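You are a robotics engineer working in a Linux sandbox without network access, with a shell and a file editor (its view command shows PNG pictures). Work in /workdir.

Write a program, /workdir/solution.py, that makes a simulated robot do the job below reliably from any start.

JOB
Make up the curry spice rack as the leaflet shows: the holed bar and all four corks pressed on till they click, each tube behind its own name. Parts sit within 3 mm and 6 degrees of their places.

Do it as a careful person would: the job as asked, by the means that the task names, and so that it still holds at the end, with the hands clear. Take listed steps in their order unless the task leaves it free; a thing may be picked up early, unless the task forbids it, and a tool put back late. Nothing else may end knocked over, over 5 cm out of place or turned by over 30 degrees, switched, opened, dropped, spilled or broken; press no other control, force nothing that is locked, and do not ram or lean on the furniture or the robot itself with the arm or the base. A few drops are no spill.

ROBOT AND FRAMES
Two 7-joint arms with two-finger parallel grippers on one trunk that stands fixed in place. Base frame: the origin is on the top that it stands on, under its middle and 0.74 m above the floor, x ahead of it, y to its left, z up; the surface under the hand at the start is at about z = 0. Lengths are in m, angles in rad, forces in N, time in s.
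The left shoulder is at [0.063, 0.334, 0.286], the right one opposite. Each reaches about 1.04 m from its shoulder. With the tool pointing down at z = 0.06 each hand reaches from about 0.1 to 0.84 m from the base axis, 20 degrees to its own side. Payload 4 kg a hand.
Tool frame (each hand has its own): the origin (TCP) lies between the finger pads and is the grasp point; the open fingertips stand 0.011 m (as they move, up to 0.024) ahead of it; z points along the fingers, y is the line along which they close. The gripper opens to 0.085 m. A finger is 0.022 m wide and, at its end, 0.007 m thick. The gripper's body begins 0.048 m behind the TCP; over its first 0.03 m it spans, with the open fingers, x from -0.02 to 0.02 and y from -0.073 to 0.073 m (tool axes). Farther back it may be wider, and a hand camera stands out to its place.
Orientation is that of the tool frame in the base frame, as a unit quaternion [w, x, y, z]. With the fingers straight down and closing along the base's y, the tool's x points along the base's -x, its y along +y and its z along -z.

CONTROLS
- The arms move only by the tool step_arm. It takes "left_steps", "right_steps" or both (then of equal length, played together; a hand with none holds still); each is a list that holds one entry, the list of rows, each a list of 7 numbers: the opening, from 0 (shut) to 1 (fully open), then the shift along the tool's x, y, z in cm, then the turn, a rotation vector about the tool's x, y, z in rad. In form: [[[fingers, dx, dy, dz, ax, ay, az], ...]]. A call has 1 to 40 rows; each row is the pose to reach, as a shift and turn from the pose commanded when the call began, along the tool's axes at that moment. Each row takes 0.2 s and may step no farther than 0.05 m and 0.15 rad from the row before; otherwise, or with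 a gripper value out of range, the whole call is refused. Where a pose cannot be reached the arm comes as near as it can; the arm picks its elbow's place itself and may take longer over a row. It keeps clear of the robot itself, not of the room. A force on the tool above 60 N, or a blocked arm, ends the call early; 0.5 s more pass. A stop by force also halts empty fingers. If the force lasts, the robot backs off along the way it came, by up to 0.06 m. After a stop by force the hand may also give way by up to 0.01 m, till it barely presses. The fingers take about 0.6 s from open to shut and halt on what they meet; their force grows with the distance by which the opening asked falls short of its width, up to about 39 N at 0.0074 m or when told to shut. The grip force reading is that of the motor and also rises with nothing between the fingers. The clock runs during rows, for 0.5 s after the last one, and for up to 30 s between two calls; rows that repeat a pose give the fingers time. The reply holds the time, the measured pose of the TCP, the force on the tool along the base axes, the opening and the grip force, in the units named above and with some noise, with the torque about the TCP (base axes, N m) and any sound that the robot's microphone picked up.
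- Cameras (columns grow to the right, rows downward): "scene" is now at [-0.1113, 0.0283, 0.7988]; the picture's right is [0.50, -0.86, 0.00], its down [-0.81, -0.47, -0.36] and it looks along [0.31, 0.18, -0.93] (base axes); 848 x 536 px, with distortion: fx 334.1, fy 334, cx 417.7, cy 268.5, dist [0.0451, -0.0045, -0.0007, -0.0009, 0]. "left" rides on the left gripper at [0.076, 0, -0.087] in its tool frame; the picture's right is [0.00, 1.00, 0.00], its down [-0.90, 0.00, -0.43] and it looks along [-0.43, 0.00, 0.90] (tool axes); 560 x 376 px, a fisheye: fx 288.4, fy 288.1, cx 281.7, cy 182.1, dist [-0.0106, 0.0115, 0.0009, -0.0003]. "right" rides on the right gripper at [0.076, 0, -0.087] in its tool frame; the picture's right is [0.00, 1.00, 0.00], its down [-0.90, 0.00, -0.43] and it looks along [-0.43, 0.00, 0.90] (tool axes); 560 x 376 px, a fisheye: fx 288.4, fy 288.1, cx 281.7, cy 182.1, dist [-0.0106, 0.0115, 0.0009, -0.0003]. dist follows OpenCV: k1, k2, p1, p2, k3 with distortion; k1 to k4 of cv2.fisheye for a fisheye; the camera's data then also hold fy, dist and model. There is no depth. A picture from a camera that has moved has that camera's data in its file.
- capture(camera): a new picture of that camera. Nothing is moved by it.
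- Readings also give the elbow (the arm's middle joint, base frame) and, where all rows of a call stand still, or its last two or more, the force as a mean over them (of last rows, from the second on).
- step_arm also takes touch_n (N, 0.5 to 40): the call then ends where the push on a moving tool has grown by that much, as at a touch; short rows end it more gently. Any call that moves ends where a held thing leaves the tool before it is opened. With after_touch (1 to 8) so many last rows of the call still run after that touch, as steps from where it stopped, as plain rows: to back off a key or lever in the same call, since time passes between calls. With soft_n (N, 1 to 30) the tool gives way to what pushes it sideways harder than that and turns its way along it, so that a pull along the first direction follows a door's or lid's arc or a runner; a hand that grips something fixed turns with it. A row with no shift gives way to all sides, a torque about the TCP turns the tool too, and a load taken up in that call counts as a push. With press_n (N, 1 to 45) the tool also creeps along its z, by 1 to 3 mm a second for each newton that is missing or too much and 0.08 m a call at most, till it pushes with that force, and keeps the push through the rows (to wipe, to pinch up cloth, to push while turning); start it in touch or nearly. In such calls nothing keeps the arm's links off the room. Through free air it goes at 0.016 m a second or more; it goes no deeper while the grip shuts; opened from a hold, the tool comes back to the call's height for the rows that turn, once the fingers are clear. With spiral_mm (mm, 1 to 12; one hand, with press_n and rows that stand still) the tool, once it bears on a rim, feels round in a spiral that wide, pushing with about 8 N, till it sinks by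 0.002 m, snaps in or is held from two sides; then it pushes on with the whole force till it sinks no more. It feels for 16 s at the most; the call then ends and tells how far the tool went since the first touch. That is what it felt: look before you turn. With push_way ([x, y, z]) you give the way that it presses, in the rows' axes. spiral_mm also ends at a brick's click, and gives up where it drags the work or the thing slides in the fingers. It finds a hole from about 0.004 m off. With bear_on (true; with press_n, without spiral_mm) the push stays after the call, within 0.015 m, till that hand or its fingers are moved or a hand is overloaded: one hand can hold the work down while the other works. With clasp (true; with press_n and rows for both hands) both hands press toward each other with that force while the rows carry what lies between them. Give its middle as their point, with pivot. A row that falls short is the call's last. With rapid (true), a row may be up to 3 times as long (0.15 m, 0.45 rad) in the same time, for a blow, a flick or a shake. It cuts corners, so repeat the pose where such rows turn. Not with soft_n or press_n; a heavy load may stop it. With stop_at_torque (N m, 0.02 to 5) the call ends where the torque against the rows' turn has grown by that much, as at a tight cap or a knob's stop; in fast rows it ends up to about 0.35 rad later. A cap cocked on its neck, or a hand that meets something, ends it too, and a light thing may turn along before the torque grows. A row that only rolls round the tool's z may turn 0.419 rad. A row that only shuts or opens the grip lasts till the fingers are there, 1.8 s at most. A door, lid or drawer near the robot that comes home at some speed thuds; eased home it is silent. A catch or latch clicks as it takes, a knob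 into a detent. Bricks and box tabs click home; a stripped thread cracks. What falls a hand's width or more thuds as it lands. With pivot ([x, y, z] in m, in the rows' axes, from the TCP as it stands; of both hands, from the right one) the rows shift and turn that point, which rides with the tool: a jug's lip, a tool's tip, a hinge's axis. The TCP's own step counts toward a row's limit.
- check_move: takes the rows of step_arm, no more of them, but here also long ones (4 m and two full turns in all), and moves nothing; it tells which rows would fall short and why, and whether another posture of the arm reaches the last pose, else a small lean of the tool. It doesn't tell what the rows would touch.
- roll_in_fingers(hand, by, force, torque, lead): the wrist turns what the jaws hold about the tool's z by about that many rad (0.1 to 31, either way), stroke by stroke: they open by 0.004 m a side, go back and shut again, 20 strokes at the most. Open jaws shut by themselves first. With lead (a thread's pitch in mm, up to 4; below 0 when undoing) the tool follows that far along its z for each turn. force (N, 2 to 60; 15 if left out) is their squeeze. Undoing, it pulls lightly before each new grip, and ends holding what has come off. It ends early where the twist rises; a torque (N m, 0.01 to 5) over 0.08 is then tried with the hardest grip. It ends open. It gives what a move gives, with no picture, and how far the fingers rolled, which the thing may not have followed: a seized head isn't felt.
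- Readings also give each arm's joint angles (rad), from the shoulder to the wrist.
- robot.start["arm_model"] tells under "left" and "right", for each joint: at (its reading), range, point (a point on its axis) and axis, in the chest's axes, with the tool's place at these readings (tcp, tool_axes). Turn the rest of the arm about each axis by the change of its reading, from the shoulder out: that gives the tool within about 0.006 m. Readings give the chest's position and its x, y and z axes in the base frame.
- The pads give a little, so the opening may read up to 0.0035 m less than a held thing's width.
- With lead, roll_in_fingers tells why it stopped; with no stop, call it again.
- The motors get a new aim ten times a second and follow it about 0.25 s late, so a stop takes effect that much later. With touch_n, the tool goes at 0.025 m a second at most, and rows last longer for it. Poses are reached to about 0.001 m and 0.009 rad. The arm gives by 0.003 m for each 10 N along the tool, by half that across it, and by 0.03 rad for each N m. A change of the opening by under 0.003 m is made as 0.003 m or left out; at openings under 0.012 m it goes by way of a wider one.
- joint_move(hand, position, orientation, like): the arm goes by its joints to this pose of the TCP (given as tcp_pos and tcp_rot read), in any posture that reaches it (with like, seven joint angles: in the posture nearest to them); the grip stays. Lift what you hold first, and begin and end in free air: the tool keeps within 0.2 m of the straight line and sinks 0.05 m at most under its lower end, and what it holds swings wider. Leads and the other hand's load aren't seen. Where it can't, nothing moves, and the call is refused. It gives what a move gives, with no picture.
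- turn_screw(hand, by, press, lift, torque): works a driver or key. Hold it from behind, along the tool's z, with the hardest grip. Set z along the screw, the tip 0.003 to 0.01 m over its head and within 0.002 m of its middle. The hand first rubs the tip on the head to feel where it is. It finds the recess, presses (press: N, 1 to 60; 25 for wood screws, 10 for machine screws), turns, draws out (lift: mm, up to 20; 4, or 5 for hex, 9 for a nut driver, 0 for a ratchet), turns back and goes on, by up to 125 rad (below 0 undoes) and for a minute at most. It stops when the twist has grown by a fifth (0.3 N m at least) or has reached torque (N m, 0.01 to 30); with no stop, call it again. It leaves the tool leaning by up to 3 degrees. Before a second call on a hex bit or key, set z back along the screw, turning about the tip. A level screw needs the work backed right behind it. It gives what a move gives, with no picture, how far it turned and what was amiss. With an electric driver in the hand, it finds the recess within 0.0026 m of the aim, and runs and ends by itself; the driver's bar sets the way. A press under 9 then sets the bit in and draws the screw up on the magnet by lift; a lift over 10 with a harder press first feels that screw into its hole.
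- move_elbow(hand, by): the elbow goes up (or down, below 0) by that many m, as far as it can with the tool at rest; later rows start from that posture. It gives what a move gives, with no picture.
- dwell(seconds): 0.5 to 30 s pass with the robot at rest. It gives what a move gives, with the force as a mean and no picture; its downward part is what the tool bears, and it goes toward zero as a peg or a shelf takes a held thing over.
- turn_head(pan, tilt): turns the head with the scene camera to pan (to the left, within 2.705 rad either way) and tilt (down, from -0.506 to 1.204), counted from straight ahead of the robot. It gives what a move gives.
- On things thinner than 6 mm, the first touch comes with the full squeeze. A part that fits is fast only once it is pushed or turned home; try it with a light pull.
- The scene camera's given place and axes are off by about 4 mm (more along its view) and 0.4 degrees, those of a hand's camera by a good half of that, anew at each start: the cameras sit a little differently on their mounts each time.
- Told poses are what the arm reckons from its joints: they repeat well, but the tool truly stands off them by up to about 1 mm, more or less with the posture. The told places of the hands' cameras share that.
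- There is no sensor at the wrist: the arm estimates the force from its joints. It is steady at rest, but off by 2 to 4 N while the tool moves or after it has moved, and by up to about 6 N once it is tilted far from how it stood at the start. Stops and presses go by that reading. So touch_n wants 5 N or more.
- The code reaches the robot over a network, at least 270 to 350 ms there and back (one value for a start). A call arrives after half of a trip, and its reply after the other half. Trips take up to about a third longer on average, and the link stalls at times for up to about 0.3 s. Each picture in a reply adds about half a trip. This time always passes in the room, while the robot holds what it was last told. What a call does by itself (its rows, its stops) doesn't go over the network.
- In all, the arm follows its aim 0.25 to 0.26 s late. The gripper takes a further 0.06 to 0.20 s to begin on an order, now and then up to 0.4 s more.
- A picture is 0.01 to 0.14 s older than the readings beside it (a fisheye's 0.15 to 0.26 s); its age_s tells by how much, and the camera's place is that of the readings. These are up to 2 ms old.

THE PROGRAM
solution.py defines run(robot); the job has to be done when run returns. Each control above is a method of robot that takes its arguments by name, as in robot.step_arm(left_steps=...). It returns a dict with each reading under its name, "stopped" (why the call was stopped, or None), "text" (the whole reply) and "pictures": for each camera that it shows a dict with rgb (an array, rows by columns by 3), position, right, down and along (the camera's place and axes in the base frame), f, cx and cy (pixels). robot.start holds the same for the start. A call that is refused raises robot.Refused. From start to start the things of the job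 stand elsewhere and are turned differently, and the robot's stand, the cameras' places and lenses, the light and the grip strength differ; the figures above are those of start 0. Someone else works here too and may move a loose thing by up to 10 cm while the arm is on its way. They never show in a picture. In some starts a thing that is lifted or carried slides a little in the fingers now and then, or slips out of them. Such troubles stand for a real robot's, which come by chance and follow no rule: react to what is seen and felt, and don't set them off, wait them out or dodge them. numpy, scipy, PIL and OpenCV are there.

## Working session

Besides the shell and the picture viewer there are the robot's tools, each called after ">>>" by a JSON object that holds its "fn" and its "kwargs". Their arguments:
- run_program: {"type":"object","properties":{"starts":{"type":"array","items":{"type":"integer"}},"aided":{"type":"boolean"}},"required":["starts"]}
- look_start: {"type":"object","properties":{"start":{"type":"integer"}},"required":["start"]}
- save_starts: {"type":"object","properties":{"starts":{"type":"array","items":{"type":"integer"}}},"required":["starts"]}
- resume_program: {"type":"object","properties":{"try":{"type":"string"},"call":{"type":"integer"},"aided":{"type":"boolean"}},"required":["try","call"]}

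Start 0 reads:
time_s: 0.0
left_tcp_pos: [0.4123, 0.45, 0.3127]
left_tcp_rot: [0.0, 0.0, 1.0, 0.0]
left_ft_force: [0.0, 0.0, 0.0]
left_moment: [0.0, 0.0, 0.0]
left_gripper_width: 0.0851
left_gripper_force: 0.0
left_joint angles: [0.592, 0.265, 1.185, 1.689, -0.251, 1.356, -2.506]
left_elbow: [0.161, 0.2727, 0.69]
right_tcp_pos: [0.3738, 0.0345, 0.3469]
right_tcp_rot: [-0.001, 0.001, 1.0, -0.001]
right_ft_force: [0.0, 0.0, 0.0]
right_moment: [0.0, 0.0, 0.0]
right_gripper_width: 0.0851
right_gripper_force: 0.0
right_joint angles: [0.874, 0.41, 0.03, 1.21, -0.012, 1.525, 2.293]
right_elbow: [0.172, -0.205, 0.672]
chest position: [0.0, -0.0, 0.2856]
chest axes: [[1.0, 0.0, 0.0], [0.0, 1.0, 0.0], [0.0, 0.0, 1.0]]
head pan, tilt: [0.527, 1.201]
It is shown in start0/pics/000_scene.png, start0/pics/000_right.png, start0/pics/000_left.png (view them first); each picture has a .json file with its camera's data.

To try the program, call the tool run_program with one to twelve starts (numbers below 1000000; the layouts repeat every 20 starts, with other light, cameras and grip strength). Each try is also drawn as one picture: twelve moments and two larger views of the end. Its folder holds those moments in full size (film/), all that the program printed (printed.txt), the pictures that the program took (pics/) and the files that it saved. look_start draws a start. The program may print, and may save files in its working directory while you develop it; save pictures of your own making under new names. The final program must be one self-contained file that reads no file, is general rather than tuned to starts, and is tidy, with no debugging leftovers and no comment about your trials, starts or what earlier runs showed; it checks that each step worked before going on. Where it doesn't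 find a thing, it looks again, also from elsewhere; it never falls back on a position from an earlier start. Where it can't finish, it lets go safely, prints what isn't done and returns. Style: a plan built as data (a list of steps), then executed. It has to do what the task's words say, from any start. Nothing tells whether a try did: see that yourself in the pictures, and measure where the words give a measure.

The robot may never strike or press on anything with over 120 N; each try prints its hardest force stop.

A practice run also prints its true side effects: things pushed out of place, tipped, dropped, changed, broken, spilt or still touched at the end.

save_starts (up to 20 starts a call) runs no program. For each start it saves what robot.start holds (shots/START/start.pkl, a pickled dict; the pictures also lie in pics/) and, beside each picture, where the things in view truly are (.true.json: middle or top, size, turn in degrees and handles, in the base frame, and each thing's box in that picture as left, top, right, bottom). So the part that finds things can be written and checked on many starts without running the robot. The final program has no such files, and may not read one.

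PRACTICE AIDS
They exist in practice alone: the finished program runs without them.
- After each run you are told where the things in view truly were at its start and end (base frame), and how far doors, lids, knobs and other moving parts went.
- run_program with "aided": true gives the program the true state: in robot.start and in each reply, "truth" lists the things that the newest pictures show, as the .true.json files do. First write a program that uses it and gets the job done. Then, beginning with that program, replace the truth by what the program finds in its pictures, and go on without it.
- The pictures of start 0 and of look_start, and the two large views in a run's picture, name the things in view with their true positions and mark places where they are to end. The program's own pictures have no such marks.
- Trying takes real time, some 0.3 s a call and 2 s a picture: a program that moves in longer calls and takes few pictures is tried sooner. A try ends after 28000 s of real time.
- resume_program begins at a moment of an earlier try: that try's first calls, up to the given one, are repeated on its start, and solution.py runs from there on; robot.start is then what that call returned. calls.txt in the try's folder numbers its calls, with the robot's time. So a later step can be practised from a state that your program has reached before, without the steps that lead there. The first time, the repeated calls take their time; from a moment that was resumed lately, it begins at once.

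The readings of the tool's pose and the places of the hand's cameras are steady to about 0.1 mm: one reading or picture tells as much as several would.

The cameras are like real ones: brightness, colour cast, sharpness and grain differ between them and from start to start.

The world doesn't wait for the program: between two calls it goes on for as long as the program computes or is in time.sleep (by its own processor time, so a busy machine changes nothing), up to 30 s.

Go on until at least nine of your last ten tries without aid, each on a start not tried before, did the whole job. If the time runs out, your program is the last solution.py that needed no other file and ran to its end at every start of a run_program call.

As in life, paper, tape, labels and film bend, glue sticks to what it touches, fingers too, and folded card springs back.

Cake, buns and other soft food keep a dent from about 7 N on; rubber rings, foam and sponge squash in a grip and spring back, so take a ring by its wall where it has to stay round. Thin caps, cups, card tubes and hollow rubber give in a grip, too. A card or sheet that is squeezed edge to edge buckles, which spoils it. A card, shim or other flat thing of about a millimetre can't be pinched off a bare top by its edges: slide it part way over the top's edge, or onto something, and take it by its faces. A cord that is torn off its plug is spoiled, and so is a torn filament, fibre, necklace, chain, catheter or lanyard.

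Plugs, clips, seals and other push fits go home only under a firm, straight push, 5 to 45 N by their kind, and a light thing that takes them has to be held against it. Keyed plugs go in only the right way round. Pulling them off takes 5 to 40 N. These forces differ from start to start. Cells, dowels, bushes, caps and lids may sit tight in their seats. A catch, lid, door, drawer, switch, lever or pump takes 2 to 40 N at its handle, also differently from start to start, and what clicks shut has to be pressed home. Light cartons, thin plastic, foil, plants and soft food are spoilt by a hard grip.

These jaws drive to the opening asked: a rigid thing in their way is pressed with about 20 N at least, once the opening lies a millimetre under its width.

```bash
cd /workdir && ls -laR . | head -50 && cat start0/pics/*.json; nproc; python3 -c "import cv2, scipy, numpy; print(cv2.__version__, scipy.__version__, numpy.__version__)"
```

```text
.:
total 16
drwxr-xr-x  4 agent agent 4096 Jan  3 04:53 .
drwxr-xr-x 22 root  root  4096 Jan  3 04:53 ..
drwxr-xr-x  2 agent agent 4096 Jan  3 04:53 pics
drwxr-xr-x  3 agent agent 4096 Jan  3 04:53 start0

./pics:
total 8
drwxr-xr-x 2 agent agent 4096 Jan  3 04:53 .
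drwxr-xr-x 4 agent agent 4096 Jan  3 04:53 ..

./start0:
total 12
drwxr-xr-x 3 agent agent 4096 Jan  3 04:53 .
drwxr-xr-x 4 agent agent 4096 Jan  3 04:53 ..
drwxr-xr-x 2 agent agent 4096 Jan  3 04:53 pics

./start0/pics:
total 1368
drwxr-xr-x 2 agent agent   4096 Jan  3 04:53 .
drwxr-xr-x 3 agent agent   4096 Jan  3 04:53 ..
-rw-r--r-- 1 agent agent    269 Jan  1  1970 000_left.json
-rw-r--r-- 1 agent agent 305979 Jan  1  1970 000_left.png
-rw-r--r-- 1 agent agent    273 Jan  1  1970 000_right.json
-rw-r--r-- 1 agent agent 319995 Jan  1  1970 000_right.png
-rw-r--r-- 1 agent agent    277 Jan  1  1970 000_scene.json
-rw-r--r-- 1 agent agent 748328 Jan  1  1970 000_scene.png
{"position": [0.3367, 0.4506, 0.3976], "right": [0.0, 1.0, 0.0006], "down": [0.9024, -0.0002, 0.4308], "along": [0.4308, 0.0006, -0.9024], "f": 288.4, "cx": 281.7, "cy": 182.1, "fy": 288.1, "dist": [-0.0106, 0.0115, 0.0009, -0.0003], "model": "fisheye", "age_s": 0.203}{"position": [0.2979, 0.0347, 0.433], "right": [0.0019, 1.0, -0.0011], "down": [0.9038, -0.0013, 0.4281], "along": [0.4281, -0.0018, -0.9038], "f": 288.4, "cx": 281.7, "cy": 182.1, "fy": 288.1, "dist": [-0.0106, 0.0115, 0.0009, -0.0003], "model": "fisheye", "age_s": 0.237}{"position": [-0.1113, 0.0283, 0.7988], "right": [0.5036, -0.8639, 0.0], "down": [-0.8052, -0.4694, -0.3624], "along": [0.313, 0.1825, -0.932], "f": 334.1, "cx": 417.7, "cy": 268.5, "fy": 334.0, "dist": [0.0451, -0.0045, -0.0007, -0.0009, 0], "model": "radial", "age_s": 0.035}2
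4.12.0 1.16.1 2.3.5
```

View /workdir/start0/pics/000_scene.png

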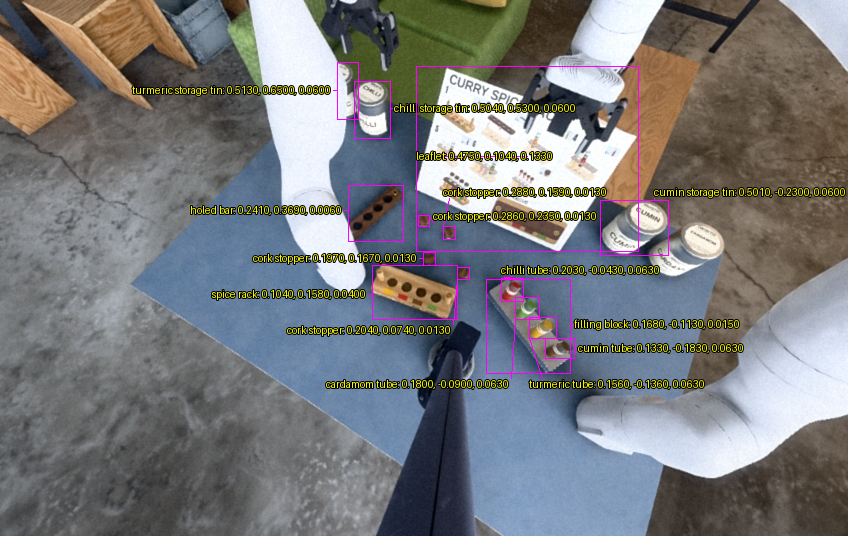

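View /workdir/start0/pics/000_right.png

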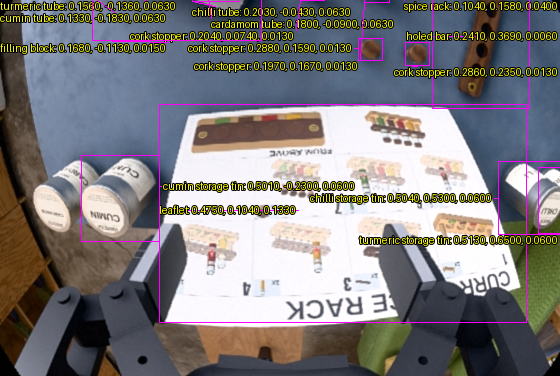

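View /workdir/start0/pics/000_left.png

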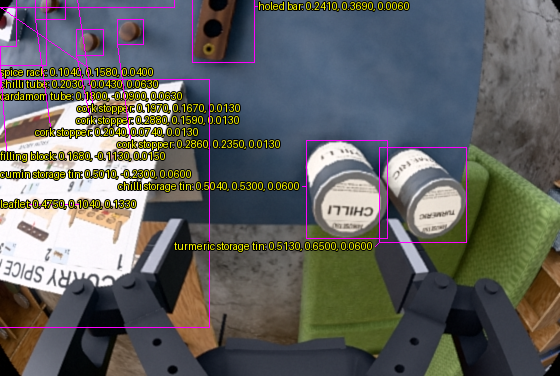

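>>> {"fn": "save_starts", "kwargs": {"starts": [0,1,2,3,4,5,6,7,8,9]}}

```text
shots/0: start.pkl, pics/000_scene.true.json, pics/000_right.true.json, pics/000_left.true.json
shots/1: start.pkl, pics/000_scene.true.json, pics/000_right.true.json, pics/000_left.true.json
shots/2: start.pkl, pics/000_scene.true.json, pics/000_right.true.json, pics/000_left.true.json
shots/3: start.pkl, pics/000_scene.true.json, pics/000_right.true.json, pics/000_left.true.json
shots/4: start.pkl, pics/000_scene.true.json, pics/000_right.true.json, pics/000_left.true.json
shots/5: start.pkl, pics/000_scene.true.json, pics/000_right.true.json, pics/000_left.true.json
shots/6: start.pkl, pics/000_scene.true.json, pics/000_right.true.json, pics/000_left.true.json
shots/7: start.pkl, pics/000_scene.true.json, pics/000_right.true.json, pics/000_left.true.json
shots/8: start.pkl, pics/000_scene.true.json, pics/000_right.true.json, pics/000_left.true.json
shots/9: start.pkl, pics/000_scene.true.json, pics/000_right.true.json, pics/000_left.true.json
```

>>> {"fn": "look_start", "kwargs": {"start": 1}}

```text
time_s: 0.0
left_tcp_pos: [0.4587, 0.291, 0.3132]
left_tcp_rot: [0.001, 0.0, 1.0, 0.0]
left_ft_force: [0.0, 0.0, 0.0]
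left_moment: [0.0, 0.0, 0.0]
left_gripper_width: 0.0852
left_gripper_force: 0.0
left_joint angles: [-0.721, 0.492, -1.265, 1.553, 0.471, 1.442, 2.571]
left_elbow: [0.199, 0.4649, 0.66]
right_tcp_pos: [0.4426, -0.1255, 0.3053]
right_tcp_rot: [0.001, 0.0, 1.0, 0.0]
right_ft_force: [0.0, 0.0, 0.0]
right_moment: [0.0, 0.0, 0.0]
right_gripper_width: 0.0852
right_gripper_force: 0.1
right_joint angles: [0.056, 0.374, -0.628, 1.477, 0.222, 1.36, 2.445]
right_elbow: [0.21, -0.3279, 0.679]
chest position: [-0.0, -0.0, 0.2858]
chest axes: [[1.0, 0.0, 0.0], [0.0, 1.0, 0.0], [0.0, 0.0, 1.0]]
head pan, tilt: [0.138, 1.051]
pictures: runs/002_start1/pics/000_scene.png, runs/002_start1/pics/000_right.png, runs/002_start1/pics/000_left.png
```

```bash
cd /workdir && cat shots/0/pics/000_scene.true.json | python3 -m json.tool --compact; echo; python3 -c "
import pickle
d=pickle.load(open('shots/0/start.pkl','rb'))
for k,v in d.items():
    if k=='pictures':
        for c,p in v.items(): print(c,{a:(b if a!='rgb' else b.shape) for a,b in p.items()})
    else: print(k,v)
"; ls shots/0/pics
```

```text
{"time_s":0.0,"things":[{"name":"spice rack","centre":[0.104,0.158,0.04],"size":[0.2,0.074,0.08],"yaw":-80.0,"tilt":0,"foot_top_z":[0.0,0.08],"box":[372,265,457,319]},{"name":"turmeric tube","centre":[0.156,-0.136,0.063],"size":[0.025,0.025,0.115],"yaw":-116.0,"tilt":0,"foot_top_z":[0.005,0.12],"box":[529,317,556,338]},{"name":"chilli tube","centre":[0.203,-0.043,0.063],"size":[0.025,0.025,0.115],"yaw":-116.0,"tilt":0,"foot_top_z":[0.005,0.12],"box":[501,278,523,301]},{"name":"cumin tube","centre":[0.133,-0.183,0.063],"size":[0.025,0.025,0.115],"yaw":-116.0,"tilt":0,"foot_top_z":[0.005,0.12],"box":[545,338,574,358]},{"name":"cardamom tube","centre":[0.18,-0.09,0.063],"size":[0.025,0.025,0.115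],"yaw":-116.0,"tilt":0,"foot_top_z":[0.005,0.12],"box":[515,297,539,319]},{"name":"holed bar","centre":[0.241,0.369,0.006],"size":[0.2,0.044,0.012],"yaw":168.0,"tilt":0,"foot_top_z":[0.0,0.012],"box":[348,185,403,241]},{"name":"cork stopper","centre":[0.197,0.167,0.013],"size":[0.029,0.029,0.026],"yaw":-166.0,"tilt":0,"foot_top_z":[0.0,0.026],"box":[423,252,435,265]},{"name":"cork stopper","centre":[0.288,0.159,0.013],"size":[0.029,0.029,0.026],"yaw":-63.0,"tilt":0,"foot_top_z":[0.0,0.026],"box":[443,226,455,239]},{"name":"cork stopper","centre":[0.204,0.074,0.013],"size":[0.029,0.029,0.026],"yaw":-134.0,"tilt":0,"foot_top_z":[0.0,0.026],"box":[457,267,469,279]},{"name":"cork stopper","centre":[0.286,0.235,0.013],"size":[0.029,0.029,0.026],"yaw":-91.0,"tilt":0,"foot_top_z":[0.0,0.026],"box":[418,215,429,226]},{"name":"chilli storage tin","centre":[0.504,0.53,0.06],"size":[0.092,0.092,0.12],"yaw":-94.0,"tilt":0,"foot_top_z":[0.0,0.12],"box":[354,81,390,138]},{"name":"leaflet","centre":[0.475,0.104,0.133],"size":[0.42,0.193,0.265],"yaw":-87.0,"tilt":0,"foot_top_z":[0.0,0.265],"box":[416,66,638,251]},{"name":"turmeric storage tin","centre":[0.513,0.65,0.06],"size":[0.092,0.092,0.12],"yaw":-85.0,"tilt":0,"foot_top_z":[0.0,0.12],"box":[337,62,358,119]},{"name":"cumin storage tin","centre":[0.501,-0.23,0.06],"size":[0.092,0.092,0.12],"yaw":-96.0,"tilt":0,"foot_top_z":[0.0,0.12],"box":[600,200,668,255]},{"name":"filling block","centre":[0.168,-0.113,0.015],"size":[0.22,0.06,0.03],"yaw":-116.0,"tilt":0,"foot_top_z":[0.0,0.03],"box":[486,279,570,373]}]}

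stopped None
text time_s: 0.0
left_tcp_pos: [0.4123, 0.45, 0.3127]
left_tcp_rot: [0.0, 0.0, 1.0, 0.0]
left_ft_force: [0.0, 0.0, 0.0]
left_moment: [0.0, 0.0, 0.0]
left_gripper_width: 0.0851
left_gripper_force: 0.0
left_joint angles: [0.592, 0.265, 1.185, 1.689, -0.251, 1.356, -2.506]
left_elbow: [0.161, 0.2727, 0.69]
right_tcp_pos: [0.3738, 0.0345, 0.3469]
right_tcp_rot: [-0.001, 0.001, 1.0, -0.001]
right_ft_force: [0.0, 0.0, 0.0]
right_moment: [0.0, 0.0, 0.0]
right_gripper_width: 0.0851
right_gripper_force: 0.0
right_joint angles: [0.874, 0.41, 0.03, 1.21, -0.012, 1.525, 2.293]
right_elbow: [0.172, -0.205, 0.672]
chest position: [0.0, -0.0, 0.2856]
chest axes: [[1.0, 0.0, 0.0], [0.0, 1.0, 0.0], [0.0, 0.0, 1.0]]
head pan, tilt: [0.527, 1.201]
time_s 0.0
left_tcp_pos [0.4123, 0.45, 0.3127]
left_tcp_rot [0.0, 0.0, 1.0, 0.0]
left_ft_force [0.0, 0.0, 0.0]
left_moment [0.0, 0.0, 0.0]
left_gripper_width 0.0851
left_gripper_force 0.0
left_joint angles [0.592, 0.265, 1.185, 1.689, -0.251, 1.356, -2.506]
left_elbow [0.161, 0.2727, 0.69]
right_tcp_pos [0.3738, 0.0345, 0.3469]
right_tcp_rot [-0.001, 0.001, 1.0, -0.001]
right_ft_force [0.0, 0.0, 0.0]
right_moment [0.0, 0.0, 0.0]
right_gripper_width 0.0851
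right_gripper_force 0.0
right_joint angles [0.874, 0.41, 0.03, 1.21, -0.012, 1.525, 2.293]
right_elbow [0.172, -0.205, 0.672]
chest position [0.0, -0.0, 0.2856]
chest axes [[1.0, 0.0, 0.0], [0.0, 1.0, 0.0], [0.0, 0.0, 1.0]]
head pan, tilt [0.527, 1.201]
scene {'position': array([-0.1113,  0.0283,  0.7988]), 'right': array([ 0.5036, -0.8639,  0.    ]), 'down': array([-0.8052, -0.4694, -0.3624]), 'along': array([ 0.313 ,  0.1825, -0.932 ]), 'f': 334.1, 'cx': 417.7, 'cy': 268.5, 'fy': 334.0, 'dist': array([ 0.0451, -0.0045, -0.0007, -0.0009,  0.    ]), 'model': 'radial', 'age_s': 0.035, 'rgb': (536, 848, 3)}
right {'position': array([0.2979, 0.0347, 0.433 ]), 'right': array([ 0.0019,  1.    , -0.0011]), 'down': array([ 0.9038, -0.0013,  0.4281]), 'along': array([ 0.4281, -0.0018, -0.9038]), 'f': 288.4, 'cx': 281.7, 'cy': 182.1, 'fy': 288.1, 'dist': array([-0.0106,  0.0115,  0.0009, -0.0003]), 'model': 'fisheye', 'age_s': 0.237, 'rgb': (376, 560, 3)}
left {'position': array([0.3367, 0.4506, 0.3976]), 'right': array([0.e+00, 1.e+00, 6.e-04]), 'down': array([ 9.024e-01, -2.000e-04,  4.308e-01]), 'along': array([ 4.308e-01,  6.000e-04, -9.024e-01]), 'f': 288.4, 'cx': 281.7, 'cy': 182.1, 'fy': 288.1, 'dist': array([-0.0106,  0.0115,  0.0009, -0.0003]), 'model': 'fisheye', 'age_s': 0.203, 'rgb': (376, 560, 3)}
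arm_model {'left': {'at': [0.59219, 0.26459, 1.1856, 1.6893, -0.2508, 1.35699, -2.50699], 'range': [[-3.05433, 3.05433], [-2.19911, 2.19911], [-3.05433, 3.05433], [0.03491, 2.53073], [-3.05433, 3.05433], [-2.04204, 2.04204], [-3.05433, 3.05433]], 'point': [[0.06, 0.33, -0.1283], [0.063, 0.3345, 0.0], [0.1122, 0.309, 0.2031], [0.1613, 0.2731, 0.4046], [0.3287, 0.3888, 0.3589], [0.4121, 0.4501, 0.3365], [0.4123, 0.45, 0.1691]], 'axis': [[0.0, 0.0, -1.0], [0.5582, 0.8297, 0.0], [0.217, -0.146, 0.9652], [-0.5324, 0.8111, 0.2424], [0.7868, 0.5797, -0.2117], [-0.5932, 0.8051, -0.0002], [0.0006, 0.0002, -1.0]], 'slides': [False, False, False, False, False, False, False], 'tcp': [0.4124, 0.45, 0.027], 'tool_axes': [[-1.0, -0.0004, -0.0006], [-0.0004, 1.0, 0.0002], [0.0006, 0.0002, -1.0]]}, 'right': {'at': [0.87371, 0.40963, 0.0288, 1.20934, -0.01239, 1.52524, 2.29319], 'range': [[-3.05433, 3.05433], [-2.19911, 2.19911], [-3.05433, 3.05433], [0.03491, 2.53073], [-3.05433, 3.05433], [-2.04204, 2.04204], [-3.05433, 3.05433]], 'point': [[0.06, -0.33, -0.1283], [0.0641, -0.3335, 0.0], [0.1228, -0.2733, 0.193], [0.1718, -0.2048, 0.3859], [0.305, -0.0446, 0.3758], [0.3749, 0.0347, 0.3707], [0.3744, 0.0346, 0.2033]], 'axis': [[0.0, 0.0, 1.0], [-0.7668, 0.6419, 0.0], [-0.2557, -0.3054, -0.9173], [-0.7494, 0.662, -0.0115], [-0.6617, -0.7483, 0.048], [-0.7491, 0.6625, 0.0009], [0.0024, 0.0013, 1.0]], 'slides': [False, False, False, False, False, False, False], 'tcp': [0.374, 0.0345, 0.0612], 'tool_axes': [[-1.0, 0.0016, 0.0024], [0.0016, 1.0, -0.0013], [-0.0024, -0.0013, -1.0]]}}
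000_left.json
000_left.png
000_left.true.json
000_right.json
000_right.png
000_right.true.json
000_scene.json
000_scene.png
000_scene.true.json
```

View /workdir/runs/002_start1/pics/000_scene.png

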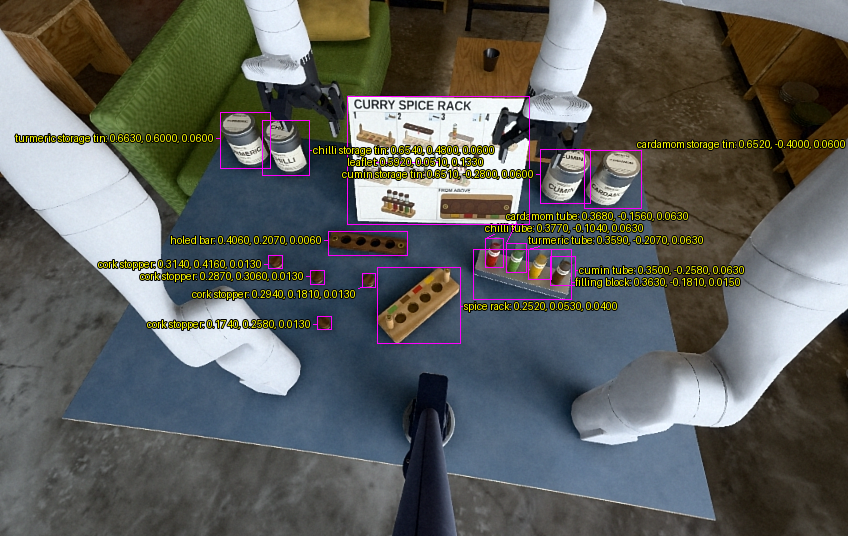

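```bash
cd /workdir && cat > /tmp/l.py <<'E'
import json,pickle,sys,glob
for s in range(10):
    T={}
    for c in ['scene','left','right']:
        for t in json.load(open(f'shots/{s}/pics/000_{c}.true.json'))['things']:
            T[(t['name'],tuple(t['centre']))]=t
    d=pickle.load(open(f'shots/{s}/start.pkl','rb'))
    print('==',s,d['left_tcp_pos'],d['right_tcp_pos'],d['head pan, tilt'],d['chest position'], d['pictures']['scene']['position'],d['pictures']['scene']['f'],d['pictures']['left']['f'])
    print(d['left_joint angles'],d['right_joint angles'])
    for k in sorted(T):
        t=T[k]; print('  ',t['name'],t['centre'],t['size'],t['yaw'],t['tilt'],{a:b for a,b in t.items() if a not in('name','centre','size','yaw','tilt','box','foot_top_z')})
E
python3 /tmp/l.py
python3 - <<'E'
import pickle,cv2,numpy as np
ims=[pickle.load(open(f'/workdir/shots/{s}/start.pkl','rb'))['pictures']['scene']['rgb'] for s in range(10)]
for k,idx in enumerate([[2,3,4,5],[6,7,8,9]]):
    a=[ims[i] for i in idx]
    cv2.imwrite(f'/tmp/m{k}.png',np.vstack([np.hstack(a[:2]),np.hstack(a[2:])])[:,:,::-1])
E
```

```text
== 0 [0.4123, 0.45, 0.3127] [0.3738, 0.0345, 0.3469] [0.527, 1.201] [0.0, -0.0, 0.2856] [-0.1113  0.0283  0.7988] 334.1 288.4
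[0.592, 0.265, 1.185, 1.689, -0.251, 1.356, -2.506] [0.874, 0.41, 0.03, 1.21, -0.012, 1.525, 2.293]
   cardamom tube [0.18, -0.09, 0.063] [0.025, 0.025, 0.115] -116.0 0 {}
   chilli storage tin [0.504, 0.53, 0.06] [0.092, 0.092, 0.12] -94.0 0 {}
   chilli tube [0.203, -0.043, 0.063] [0.025, 0.025, 0.115] -116.0 0 {}
   cork stopper [0.197, 0.167, 0.013] [0.029, 0.029, 0.026] -166.0 0 {}
   cork stopper [0.204, 0.074, 0.013] [0.029, 0.029, 0.026] -134.0 0 {}
   cork stopper [0.286, 0.235, 0.013] [0.029, 0.029, 0.026] -91.0 0 {}
   cork stopper [0.288, 0.159, 0.013] [0.029, 0.029, 0.026] -63.0 0 {}
   cumin storage tin [0.501, -0.23, 0.06] [0.092, 0.092, 0.12] -96.0 0 {}
   cumin tube [0.133, -0.183, 0.063] [0.025, 0.025, 0.115] -116.0 0 {}
   filling block [0.168, -0.113, 0.015] [0.22, 0.06, 0.03] -116.0 0 {}
   holed bar [0.241, 0.369, 0.006] [0.2, 0.044, 0.012] 168.0 0 {}
   leaflet [0.475, 0.104, 0.133] [0.42, 0.193, 0.265] -87.0 0 {}
   spice rack [0.104, 0.158, 0.04] [0.2, 0.074, 0.08] -80.0 0 {}
   turmeric storage tin [0.513, 0.65, 0.06] [0.092, 0.092, 0.12] -85.0 0 {}
   turmeric tube [0.156, -0.136, 0.063] [0.025, 0.025, 0.115] -116.0 0 {}
== 1 [0.4587, 0.291, 0.3132] [0.4426, -0.1255, 0.3053] [0.138, 1.051] [-0.0, -0.0, 0.2858] [-0.0936  0.0091  0.808 ] 371.5 288.4
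[-0.721, 0.492, -1.265, 1.553, 0.471, 1.442, 2.571] [0.056, 0.374, -0.628, 1.477, 0.222, 1.36, 2.445]
   cardamom storage tin [0.652, -0.4, 0.06] [0.092, 0.092, 0.12] -96.0 0 {}
   cardamom tube [0.368, -0.156, 0.063] [0.025, 0.025, 0.115] -100.0 0 {}
   chilli storage tin [0.654, 0.48, 0.06] [0.092, 0.092, 0.12] -94.0 0 {}
   chilli tube [0.377, -0.104, 0.063] [0.025, 0.025, 0.115] -100.0 0 {}
   cork stopper [0.174, 0.258, 0.013] [0.029, 0.029, 0.026] 113.0 0 {}
   cork stopper [0.287, 0.306, 0.013] [0.029, 0.029, 0.026] -124.0 0 {}
   cork stopper [0.294, 0.181, 0.013] [0.029, 0.029, 0.026] -157.0 0 {}
   cork stopper [0.314, 0.416, 0.013] [0.029, 0.029, 0.026] -157.0 0 {}
   cumin storage tin [0.651, -0.28, 0.06] [0.092, 0.092, 0.12] -96.0 0 {}
   cumin tube [0.35, -0.258, 0.063] [0.025, 0.025, 0.115] -100.0 0 {}
   filling block [0.363, -0.181, 0.015] [0.22, 0.06, 0.03] -100.0 0 {}
   holed bar [0.406, 0.207, 0.006] [0.2, 0.044, 0.012] 91.0 0 {}
   leaflet [0.592, 0.051, 0.133] [0.42, 0.193, 0.265] -84.0 0 {}
   spice rack [0.252, 0.053, 0.04] [0.2, 0.074, 0.08] 140.0 0 {}
   turmeric storage tin [0.663, 0.6, 0.06] [0.092, 0.092, 0.12] -85.0 0 {}
   turmeric tube [0.359, -0.207, 0.063] [0.025, 0.025, 0.115] -100.0 0 {}
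== 2 [0.5459, 0.399, 0.2817] [0.5357, -0.0915, 0.2469] [0.194, 0.976] [0.0001, 0.0001, 0.2858] [-0.0895  0.0138  0.8133] 334.3 288.4
[0.403, 0.564, 0.944, 1.374, -0.454, 1.428, -2.611] [0.161, 0.642, -0.569, 1.25, 0.34, 1.342, 2.428]
   cardamom storage tin [0.652, -0.4, 0.06] [0.092, 0.092, 0.12] -96.0 0 {}
   cardamom tube [0.353, -0.165, 0.063] [0.025, 0.025, 0.115] -57.0 0 {}
   chilli storage tin [0.654, 0.48, 0.06] [0.092, 0.092, 0.12] -94.0 0 {}
   chilli tube [0.325, -0.121, 0.063] [0.025, 0.025, 0.115] -57.0 0 {}
   cork stopper [0.18, 0.066, 0.013] [0.029, 0.029, 0.026] 61.0 0 {}
   cork stopper [0.213, 0.229, 0.013] [0.029, 0.029, 0.026] -169.0 0 {}
   cork stopper [0.343, 0.265, 0.013] [0.029, 0.029, 0.026] -104.0 0 {}
   cork stopper [0.428, 0.186, 0.013] [0.029, 0.029, 0.026] -40.0 0 {}
   cumin storage tin [0.651, -0.28, 0.06] [0.092, 0.092, 0.12] -96.0 0 {}
   cumin tube [0.409, -0.252, 0.063] [0.025, 0.025, 0.115] -57.0 0 {}
   filling block [0.367, -0.187, 0.015] [0.22, 0.06, 0.03] -57.0 0 {}
   holed bar [0.37, 0.369, 0.006] [0.2, 0.044, 0.012] 11.0 0 {}
   leaflet [0.622, 0.121, 0.133] [0.42, 0.193, 0.265] -87.0 0 {}
   spice rack [0.307, 0.115, 0.04] [0.2, 0.074, 0.08] -90.0 0 {}
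   turmeric storage tin [0.663, 0.6, 0.06] [0.092, 0.092, 0.12] -85.0 0 {}
   turmeric tube [0.381, -0.208, 0.063] [0.025, 0.025, 0.115] -57.0 0 {}
== 3 [0.4476, 0.1048, 0.2635] [0.4835, -0.2475, 0.3147] [0.115, 1.134] [-0.0001, -0.0001, 0.2858] [-0.0992  0.0071  0.8026] 422.6 288.4
[0.192, 0.415, -0.489, 1.529, 0.201, 1.246, 2.433] [-0.496, 0.506, -1.11, 1.454, 0.452, 1.457, 2.529]
   cardamom storage tin [0.652, -0.5, 0.06] [0.092, 0.092, 0.12] -96.0 0 {}
   cardamom tube [0.2, -0.187, 0.063] [0.025, 0.025, 0.115] -80.0 0 {}
   chilli storage tin [0.654, 0.38, 0.06] [0.092, 0.092, 0.12] -94.0 0 {}
   chilli tube [0.191, -0.136, 0.063] [0.025, 0.025, 0.115] -80.0 0 {}
   cork stopper [0.144, 0.245, 0.013] [0.029, 0.029, 0.026] 125.0 0 {}
   cork stopper [0.153, 0.11, 0.013] [0.029, 0.029, 0.026] -93.0 0 {}
   cork stopper [0.18, 0.035, 0.013] [0.029, 0.029, 0.026] -143.0 0 {}
   cork stopper [0.42, 0.172, 0.013] [0.029, 0.029, 0.026] 90.0 0 {}
   cumin storage tin [0.651, -0.38, 0.06] [0.092, 0.092, 0.12] -96.0 0 {}
   cumin tube [0.217, -0.29, 0.063] [0.025, 0.025, 0.115] -80.0 0 {}
   filling block [0.204, -0.213, 0.015] [0.22, 0.06, 0.03] -80.0 0 {}
   holed bar [0.318, 0.281, 0.006] [0.2, 0.044, 0.012] -80.0 0 {}
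   leaflet [0.63, 0.035, 0.133] [0.42, 0.193, 0.265] -90.0 0 {}
   spice rack [0.35, -0.024, 0.04] [0.2, 0.074, 0.08] 114.0 0 {}
   turmeric tube [0.209, -0.238, 0.063] [0.025, 0.025, 0.115] -80.0 0 {}
== 4 [0.4535, 0.0752, 0.3539] [0.5315, -0.4106, 0.2802] [-0.024, 1.112] [-0.0001, -0.0002, 0.2858] [-0.0972 -0.0015  0.8041] 354.2 288.4
[0.419, 0.389, -0.243, 1.232, 0.091, 1.529, 2.494] [0.426, 0.553, 1.009, 1.426, -0.468, 1.414, -2.557]
   cardamom storage tin [0.502, -0.5, 0.06] [0.092, 0.092, 0.12] -96.0 0 {}
   cardamom tube [0.291, -0.203, 0.063] [0.025, 0.025, 0.115] -123.0 0 {}
   chilli storage tin [0.504, 0.38, 0.06] [0.092, 0.092, 0.12] -94.0 0 {}
   chilli tube [0.319, -0.159, 0.063] [0.025, 0.025, 0.115] -123.0 0 {}
   cork stopper [0.045, -0.081, 0.013] [0.029, 0.029, 0.026] 53.0 0 {}
   cork stopper [0.056, 0.2, 0.013] [0.029, 0.029, 0.026] 98.0 0 {}
   cork stopper [0.282, -0.039, 0.013] [0.029, 0.029, 0.026] -30.0 0 {}
   cork stopper [0.345, 0.165, 0.013] [0.029, 0.029, 0.026] -116.0 0 {}
   cumin storage tin [0.501, -0.38, 0.06] [0.092, 0.092, 0.12] -96.0 0 {}
   cumin tube [0.234, -0.29, 0.063] [0.025, 0.025, 0.115] -123.0 0 {}
   filling block [0.277, -0.225, 0.015] [0.22, 0.06, 0.03] -123.0 0 {}
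   holed bar [0.252, 0.22, 0.006] [0.2, 0.044, 0.012] -85.0 0 {}
   leaflet [0.484, 0.004, 0.133] [0.42, 0.193, 0.265] -89.0 0 {}
   spice rack [0.141, 0.022, 0.04] [0.2, 0.074, 0.08] -96.0 0 {}
   turmeric tube [0.262, -0.246, 0.063] [0.025, 0.025, 0.115] -123.0 0 {}
== 5 [0.4225, 0.1813, 0.3433] [0.4241, -0.1779, 0.3516] [-0.024, 1.087] [-0.0001, 0.0001, 0.2858] [-0.0954 -0.0016  0.8056] 353.7 288.4
[0.061, 0.22, -0.414, 1.513, 0.089, 1.428, 2.663] [-0.314, 0.33, -0.988, 1.471, 0.274, 1.485, 2.47]
   cardamom tube [0.267, -0.21, 0.063] [0.025, 0.025, 0.115] -125.0 0 {}
   chilli storage tin [0.654, 0.43, 0.06] [0.092, 0.092, 0.12] -94.0 0 {}
   chilli tube [0.297, -0.168, 0.063] [0.025, 0.025, 0.115] -125.0 0 {}
   cork stopper [0.177, 0.048, 0.013] [0.029, 0.029, 0.026] -97.0 0 {}
   cork stopper [0.317, 0.205, 0.013] [0.029, 0.029, 0.026] -15.0 0 {}
   cork stopper [0.462, 0.234, 0.013] [0.029, 0.029, 0.026] -82.0 0 {}
   cork stopper [0.466, 0.16, 0.013] [0.029, 0.029, 0.026] 175.0 0 {}
   cumin storage tin [0.651, -0.33, 0.06] [0.092, 0.092, 0.12] -96.0 0 {}
   cumin tube [0.208, -0.296, 0.063] [0.025, 0.025, 0.115] -125.0 0 {}
   filling block [0.252, -0.232, 0.015] [0.22, 0.06, 0.03] -125.0 0 {}
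   holed bar [0.403, 0.256, 0.006] [0.2, 0.044, 0.012] -87.0 0 {}
   leaflet [0.61, 0.019, 0.133] [0.42, 0.193, 0.265] -90.0 0 {}
   spice rack [0.354, 0.029, 0.04] [0.2, 0.074, 0.08] -47.0 0 {}
   turmeric tube [0.237, -0.253, 0.063] [0.025, 0.025, 0.115] -125.0 0 {}
== 6 [0.4086, 0.2099, 0.3524] [0.4801, -0.2557, 0.3064] [-0.063, 1.201] [-0.0, 0.0, 0.2858] [-0.1037 -0.0036  0.7988] 402.9 288.4
[-0.627, 0.469, -1.47, 1.536, 0.468, 1.557, 2.306] [-0.579, 0.581, -1.274, 1.489, 0.555, 1.48, 2.443]
   cardamom storage tin [0.652, -0.5, 0.06] [0.092, 0.092, 0.12] -96.0 0 {}
   cardamom tube [0.305, -0.224, 0.063] [0.025, 0.025, 0.115] -127.0 0 {}
   chilli storage tin [0.654, 0.38, 0.06] [0.092, 0.092, 0.12] -94.0 0 {}
   chilli tube [0.337, -0.183, 0.063] [0.025, 0.025, 0.115] -127.0 0 {}
   cork stopper [0.17, 0.214, 0.013] [0.029, 0.029, 0.026] -59.0 0 {}
   cork stopper [0.179, 0.154, 0.013] [0.029, 0.029, 0.026] 77.0 0 {}
   cork stopper [0.199, 0.082, 0.013] [0.029, 0.029, 0.026] -82.0 0 {}
   cork stopper [0.304, 0.201, 0.013] [0.029, 0.029, 0.026] 51.0 0 {}
   cumin storage tin [0.651, -0.38, 0.06] [0.092, 0.092, 0.12] -96.0 0 {}
   cumin tube [0.242, -0.307, 0.063] [0.025, 0.025, 0.115] -127.0 0 {}
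   filling block [0.29, -0.245, 0.015] [0.22, 0.06, 0.03] -127.0 0 {}
   holed bar [0.372, 0.252, 0.006] [0.2, 0.044, 0.012] -87.0 0 {}
   leaflet [0.597, 0.023, 0.133] [0.42, 0.193, 0.265] -84.0 0 {}
   spice rack [0.342, 0.0, 0.04] [0.2, 0.074, 0.08] 37.0 0 {}
   turmeric tube [0.274, -0.266, 0.063] [0.025, 0.025, 0.115] -127.0 0 {}
== 7 [0.4529, 0.0784, 0.3321] [0.4749, -0.2639, 0.2559] [-0.042, 1.182] [-0.0, 0.0001, 0.2857] [-0.1023 -0.0024  0.7999] 336.1 288.4
[0.326, 0.403, -0.379, 1.299, 0.147, 1.466, 2.449] [-0.48, 0.473, -0.944, 1.628, 0.4, 1.248, 2.601]
   cardamom storage tin [0.602, -0.55, 0.06] [0.092, 0.092, 0.12] -96.0 0 {}
   cardamom tube [0.236, -0.303, 0.063] [0.025, 0.025, 0.115] -117.0 0 {}
   chilli storage tin [0.604, 0.33, 0.06] [0.092, 0.092, 0.12] -94.0 0 {}
   chilli tube [0.259, -0.257, 0.063] [0.025, 0.025, 0.115] -117.0 0 {}
   cork stopper [0.041, 0.215, 0.013] [0.029, 0.029, 0.026] -2.0 0 {}
   cork stopper [0.128, -0.006, 0.013] [0.029, 0.029, 0.026] 171.0 0 {}
   cork stopper [0.189, 0.161, 0.013] [0.029, 0.029, 0.026] -132.0 0 {}
   cork stopper [0.29, 0.164, 0.013] [0.029, 0.029, 0.026] 32.0 0 {}
   cumin storage tin [0.601, -0.43, 0.06] [0.092, 0.092, 0.12] -96.0 0 {}
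   cumin tube [0.189, -0.396, 0.063] [0.025, 0.025, 0.115] -117.0 0 {}
   filling block [0.224, -0.326, 0.015] [0.22, 0.06, 0.03] -117.0 0 {}
   holed bar [0.356, -0.076, 0.006] [0.2, 0.044, 0.012] -62.0 0 {}
   leaflet [0.577, -0.143, 0.133] [0.42, 0.193, 0.265] -93.0 0 {}
   spice rack [0.221, -0.012, 0.04] [0.2, 0.074, 0.08] -82.0 0 {}
   turmeric tube [0.212, -0.35, 0.063] [0.025, 0.025, 0.115] -117.0 0 {}
== 8 [0.447, 0.1068, 0.2686] [0.4515, -0.3024, 0.3001] [0.072, 1.077] [0.0002, 0.0001, 0.2857] [-0.0949  0.0046  0.8063] 388.4 288.4
[0.143, 0.419, -0.557, 1.524, 0.227, 1.264, 2.414] [-0.812, 0.663, -1.538, 1.607, 0.663, 1.52, 2.384]
   cardamom storage tin [0.652, -0.5, 0.06] [0.092, 0.092, 0.12] -96.0 0 {}
   cardamom tube [0.409, -0.245, 0.063] [0.025, 0.025, 0.115] -85.0 0 {}
   chilli storage tin [0.654, 0.38, 0.06] [0.092, 0.092, 0.12] -94.0 0 {}
   chilli tube [0.404, -0.193, 0.063] [0.025, 0.025, 0.115] -85.0 0 {}
   cork stopper [0.093, 0.216, 0.013] [0.029, 0.029, 0.026] -130.0 0 {}
   cork stopper [0.211, -0.072, 0.013] [0.029, 0.029, 0.026] 112.0 0 {}
   cork stopper [0.291, -0.03, 0.013] [0.029, 0.029, 0.026] -100.0 0 {}
   cork stopper [0.326, -0.123, 0.013] [0.029, 0.029, 0.026] 10.0 0 {}
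   cumin storage tin [0.651, -0.38, 0.06] [0.092, 0.092, 0.12] -96.0 0 {}
   cumin tube [0.419, -0.349, 0.063] [0.025, 0.025, 0.115] -85.0 0 {}
   filling block [0.411, -0.271, 0.015] [0.22, 0.06, 0.03] -85.0 0 {}
   holed bar [0.323, 0.269, 0.006] [0.2, 0.044, 0.012] -96.0 0 {}
   leaflet [0.548, 0.101, 0.133] [0.42, 0.193, 0.265] -91.0 0 {}
   spice rack [0.234, 0.087, 0.04] [0.2, 0.074, 0.08] -163.0 0 {}
   turmeric tube [0.414, -0.297, 0.063] [0.025, 0.025, 0.115] -85.0 0 {}
== 9 [0.4253, 0.1755, 0.2883] [0.4907, -0.2346, 0.2784] [-0.15, 1.187] [-0.0002, 0.0001, 0.2858] [-0.1034 -0.0086  0.7995] 428.1 288.4
[-0.129, 0.309, -0.702, 1.634, 0.208, 1.276, 2.532] [-0.447, 0.557, -1.086, 1.511, 0.497, 1.372, 2.468]
   cardamom storage tin [0.602, -0.4, 0.06] [0.092, 0.092, 0.12] -96.0 0 {}
   cardamom tube [0.237, -0.161, 0.063] [0.025, 0.025, 0.115] -106.0 0 {}
   chilli storage tin [0.604, 0.48, 0.06] [0.092, 0.092, 0.12] -94.0 0 {}
   chilli tube [0.252, -0.111, 0.063] [0.025, 0.025, 0.115] -106.0 0 {}
   cork stopper [0.088, 0.005, 0.013] [0.029, 0.029, 0.026] -65.0 0 {}
   cork stopper [0.106, 0.098, 0.013] [0.029, 0.029, 0.026] 111.0 0 {}
   cork stopper [0.176, -0.026, 0.013] [0.029, 0.029, 0.026] -171.0 0 {}
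   cork stopper [0.328, 0.008, 0.013] [0.029, 0.029, 0.026] -99.0 0 {}
   cumin storage tin [0.601, -0.28, 0.06] [0.092, 0.092, 0.12] -96.0 0 {}
   cumin tube [0.208, -0.261, 0.063] [0.025, 0.025, 0.115] -106.0 0 {}
   filling block [0.23, -0.186, 0.015] [0.22, 0.06, 0.03] -106.0 0 {}
   holed bar [0.345, 0.22, 0.006] [0.2, 0.044, 0.012] -99.0 0 {}
   leaflet [0.553, 0.164, 0.133] [0.42, 0.193, 0.265] -96.0 0 {}
   spice rack [0.244, 0.138, 0.04] [0.2, 0.074, 0.08] -84.0 0 {}
   turmeric tube [0.222, -0.211, 0.063] [0.025, 0.025, 0.115] -106.0 0 {}
```

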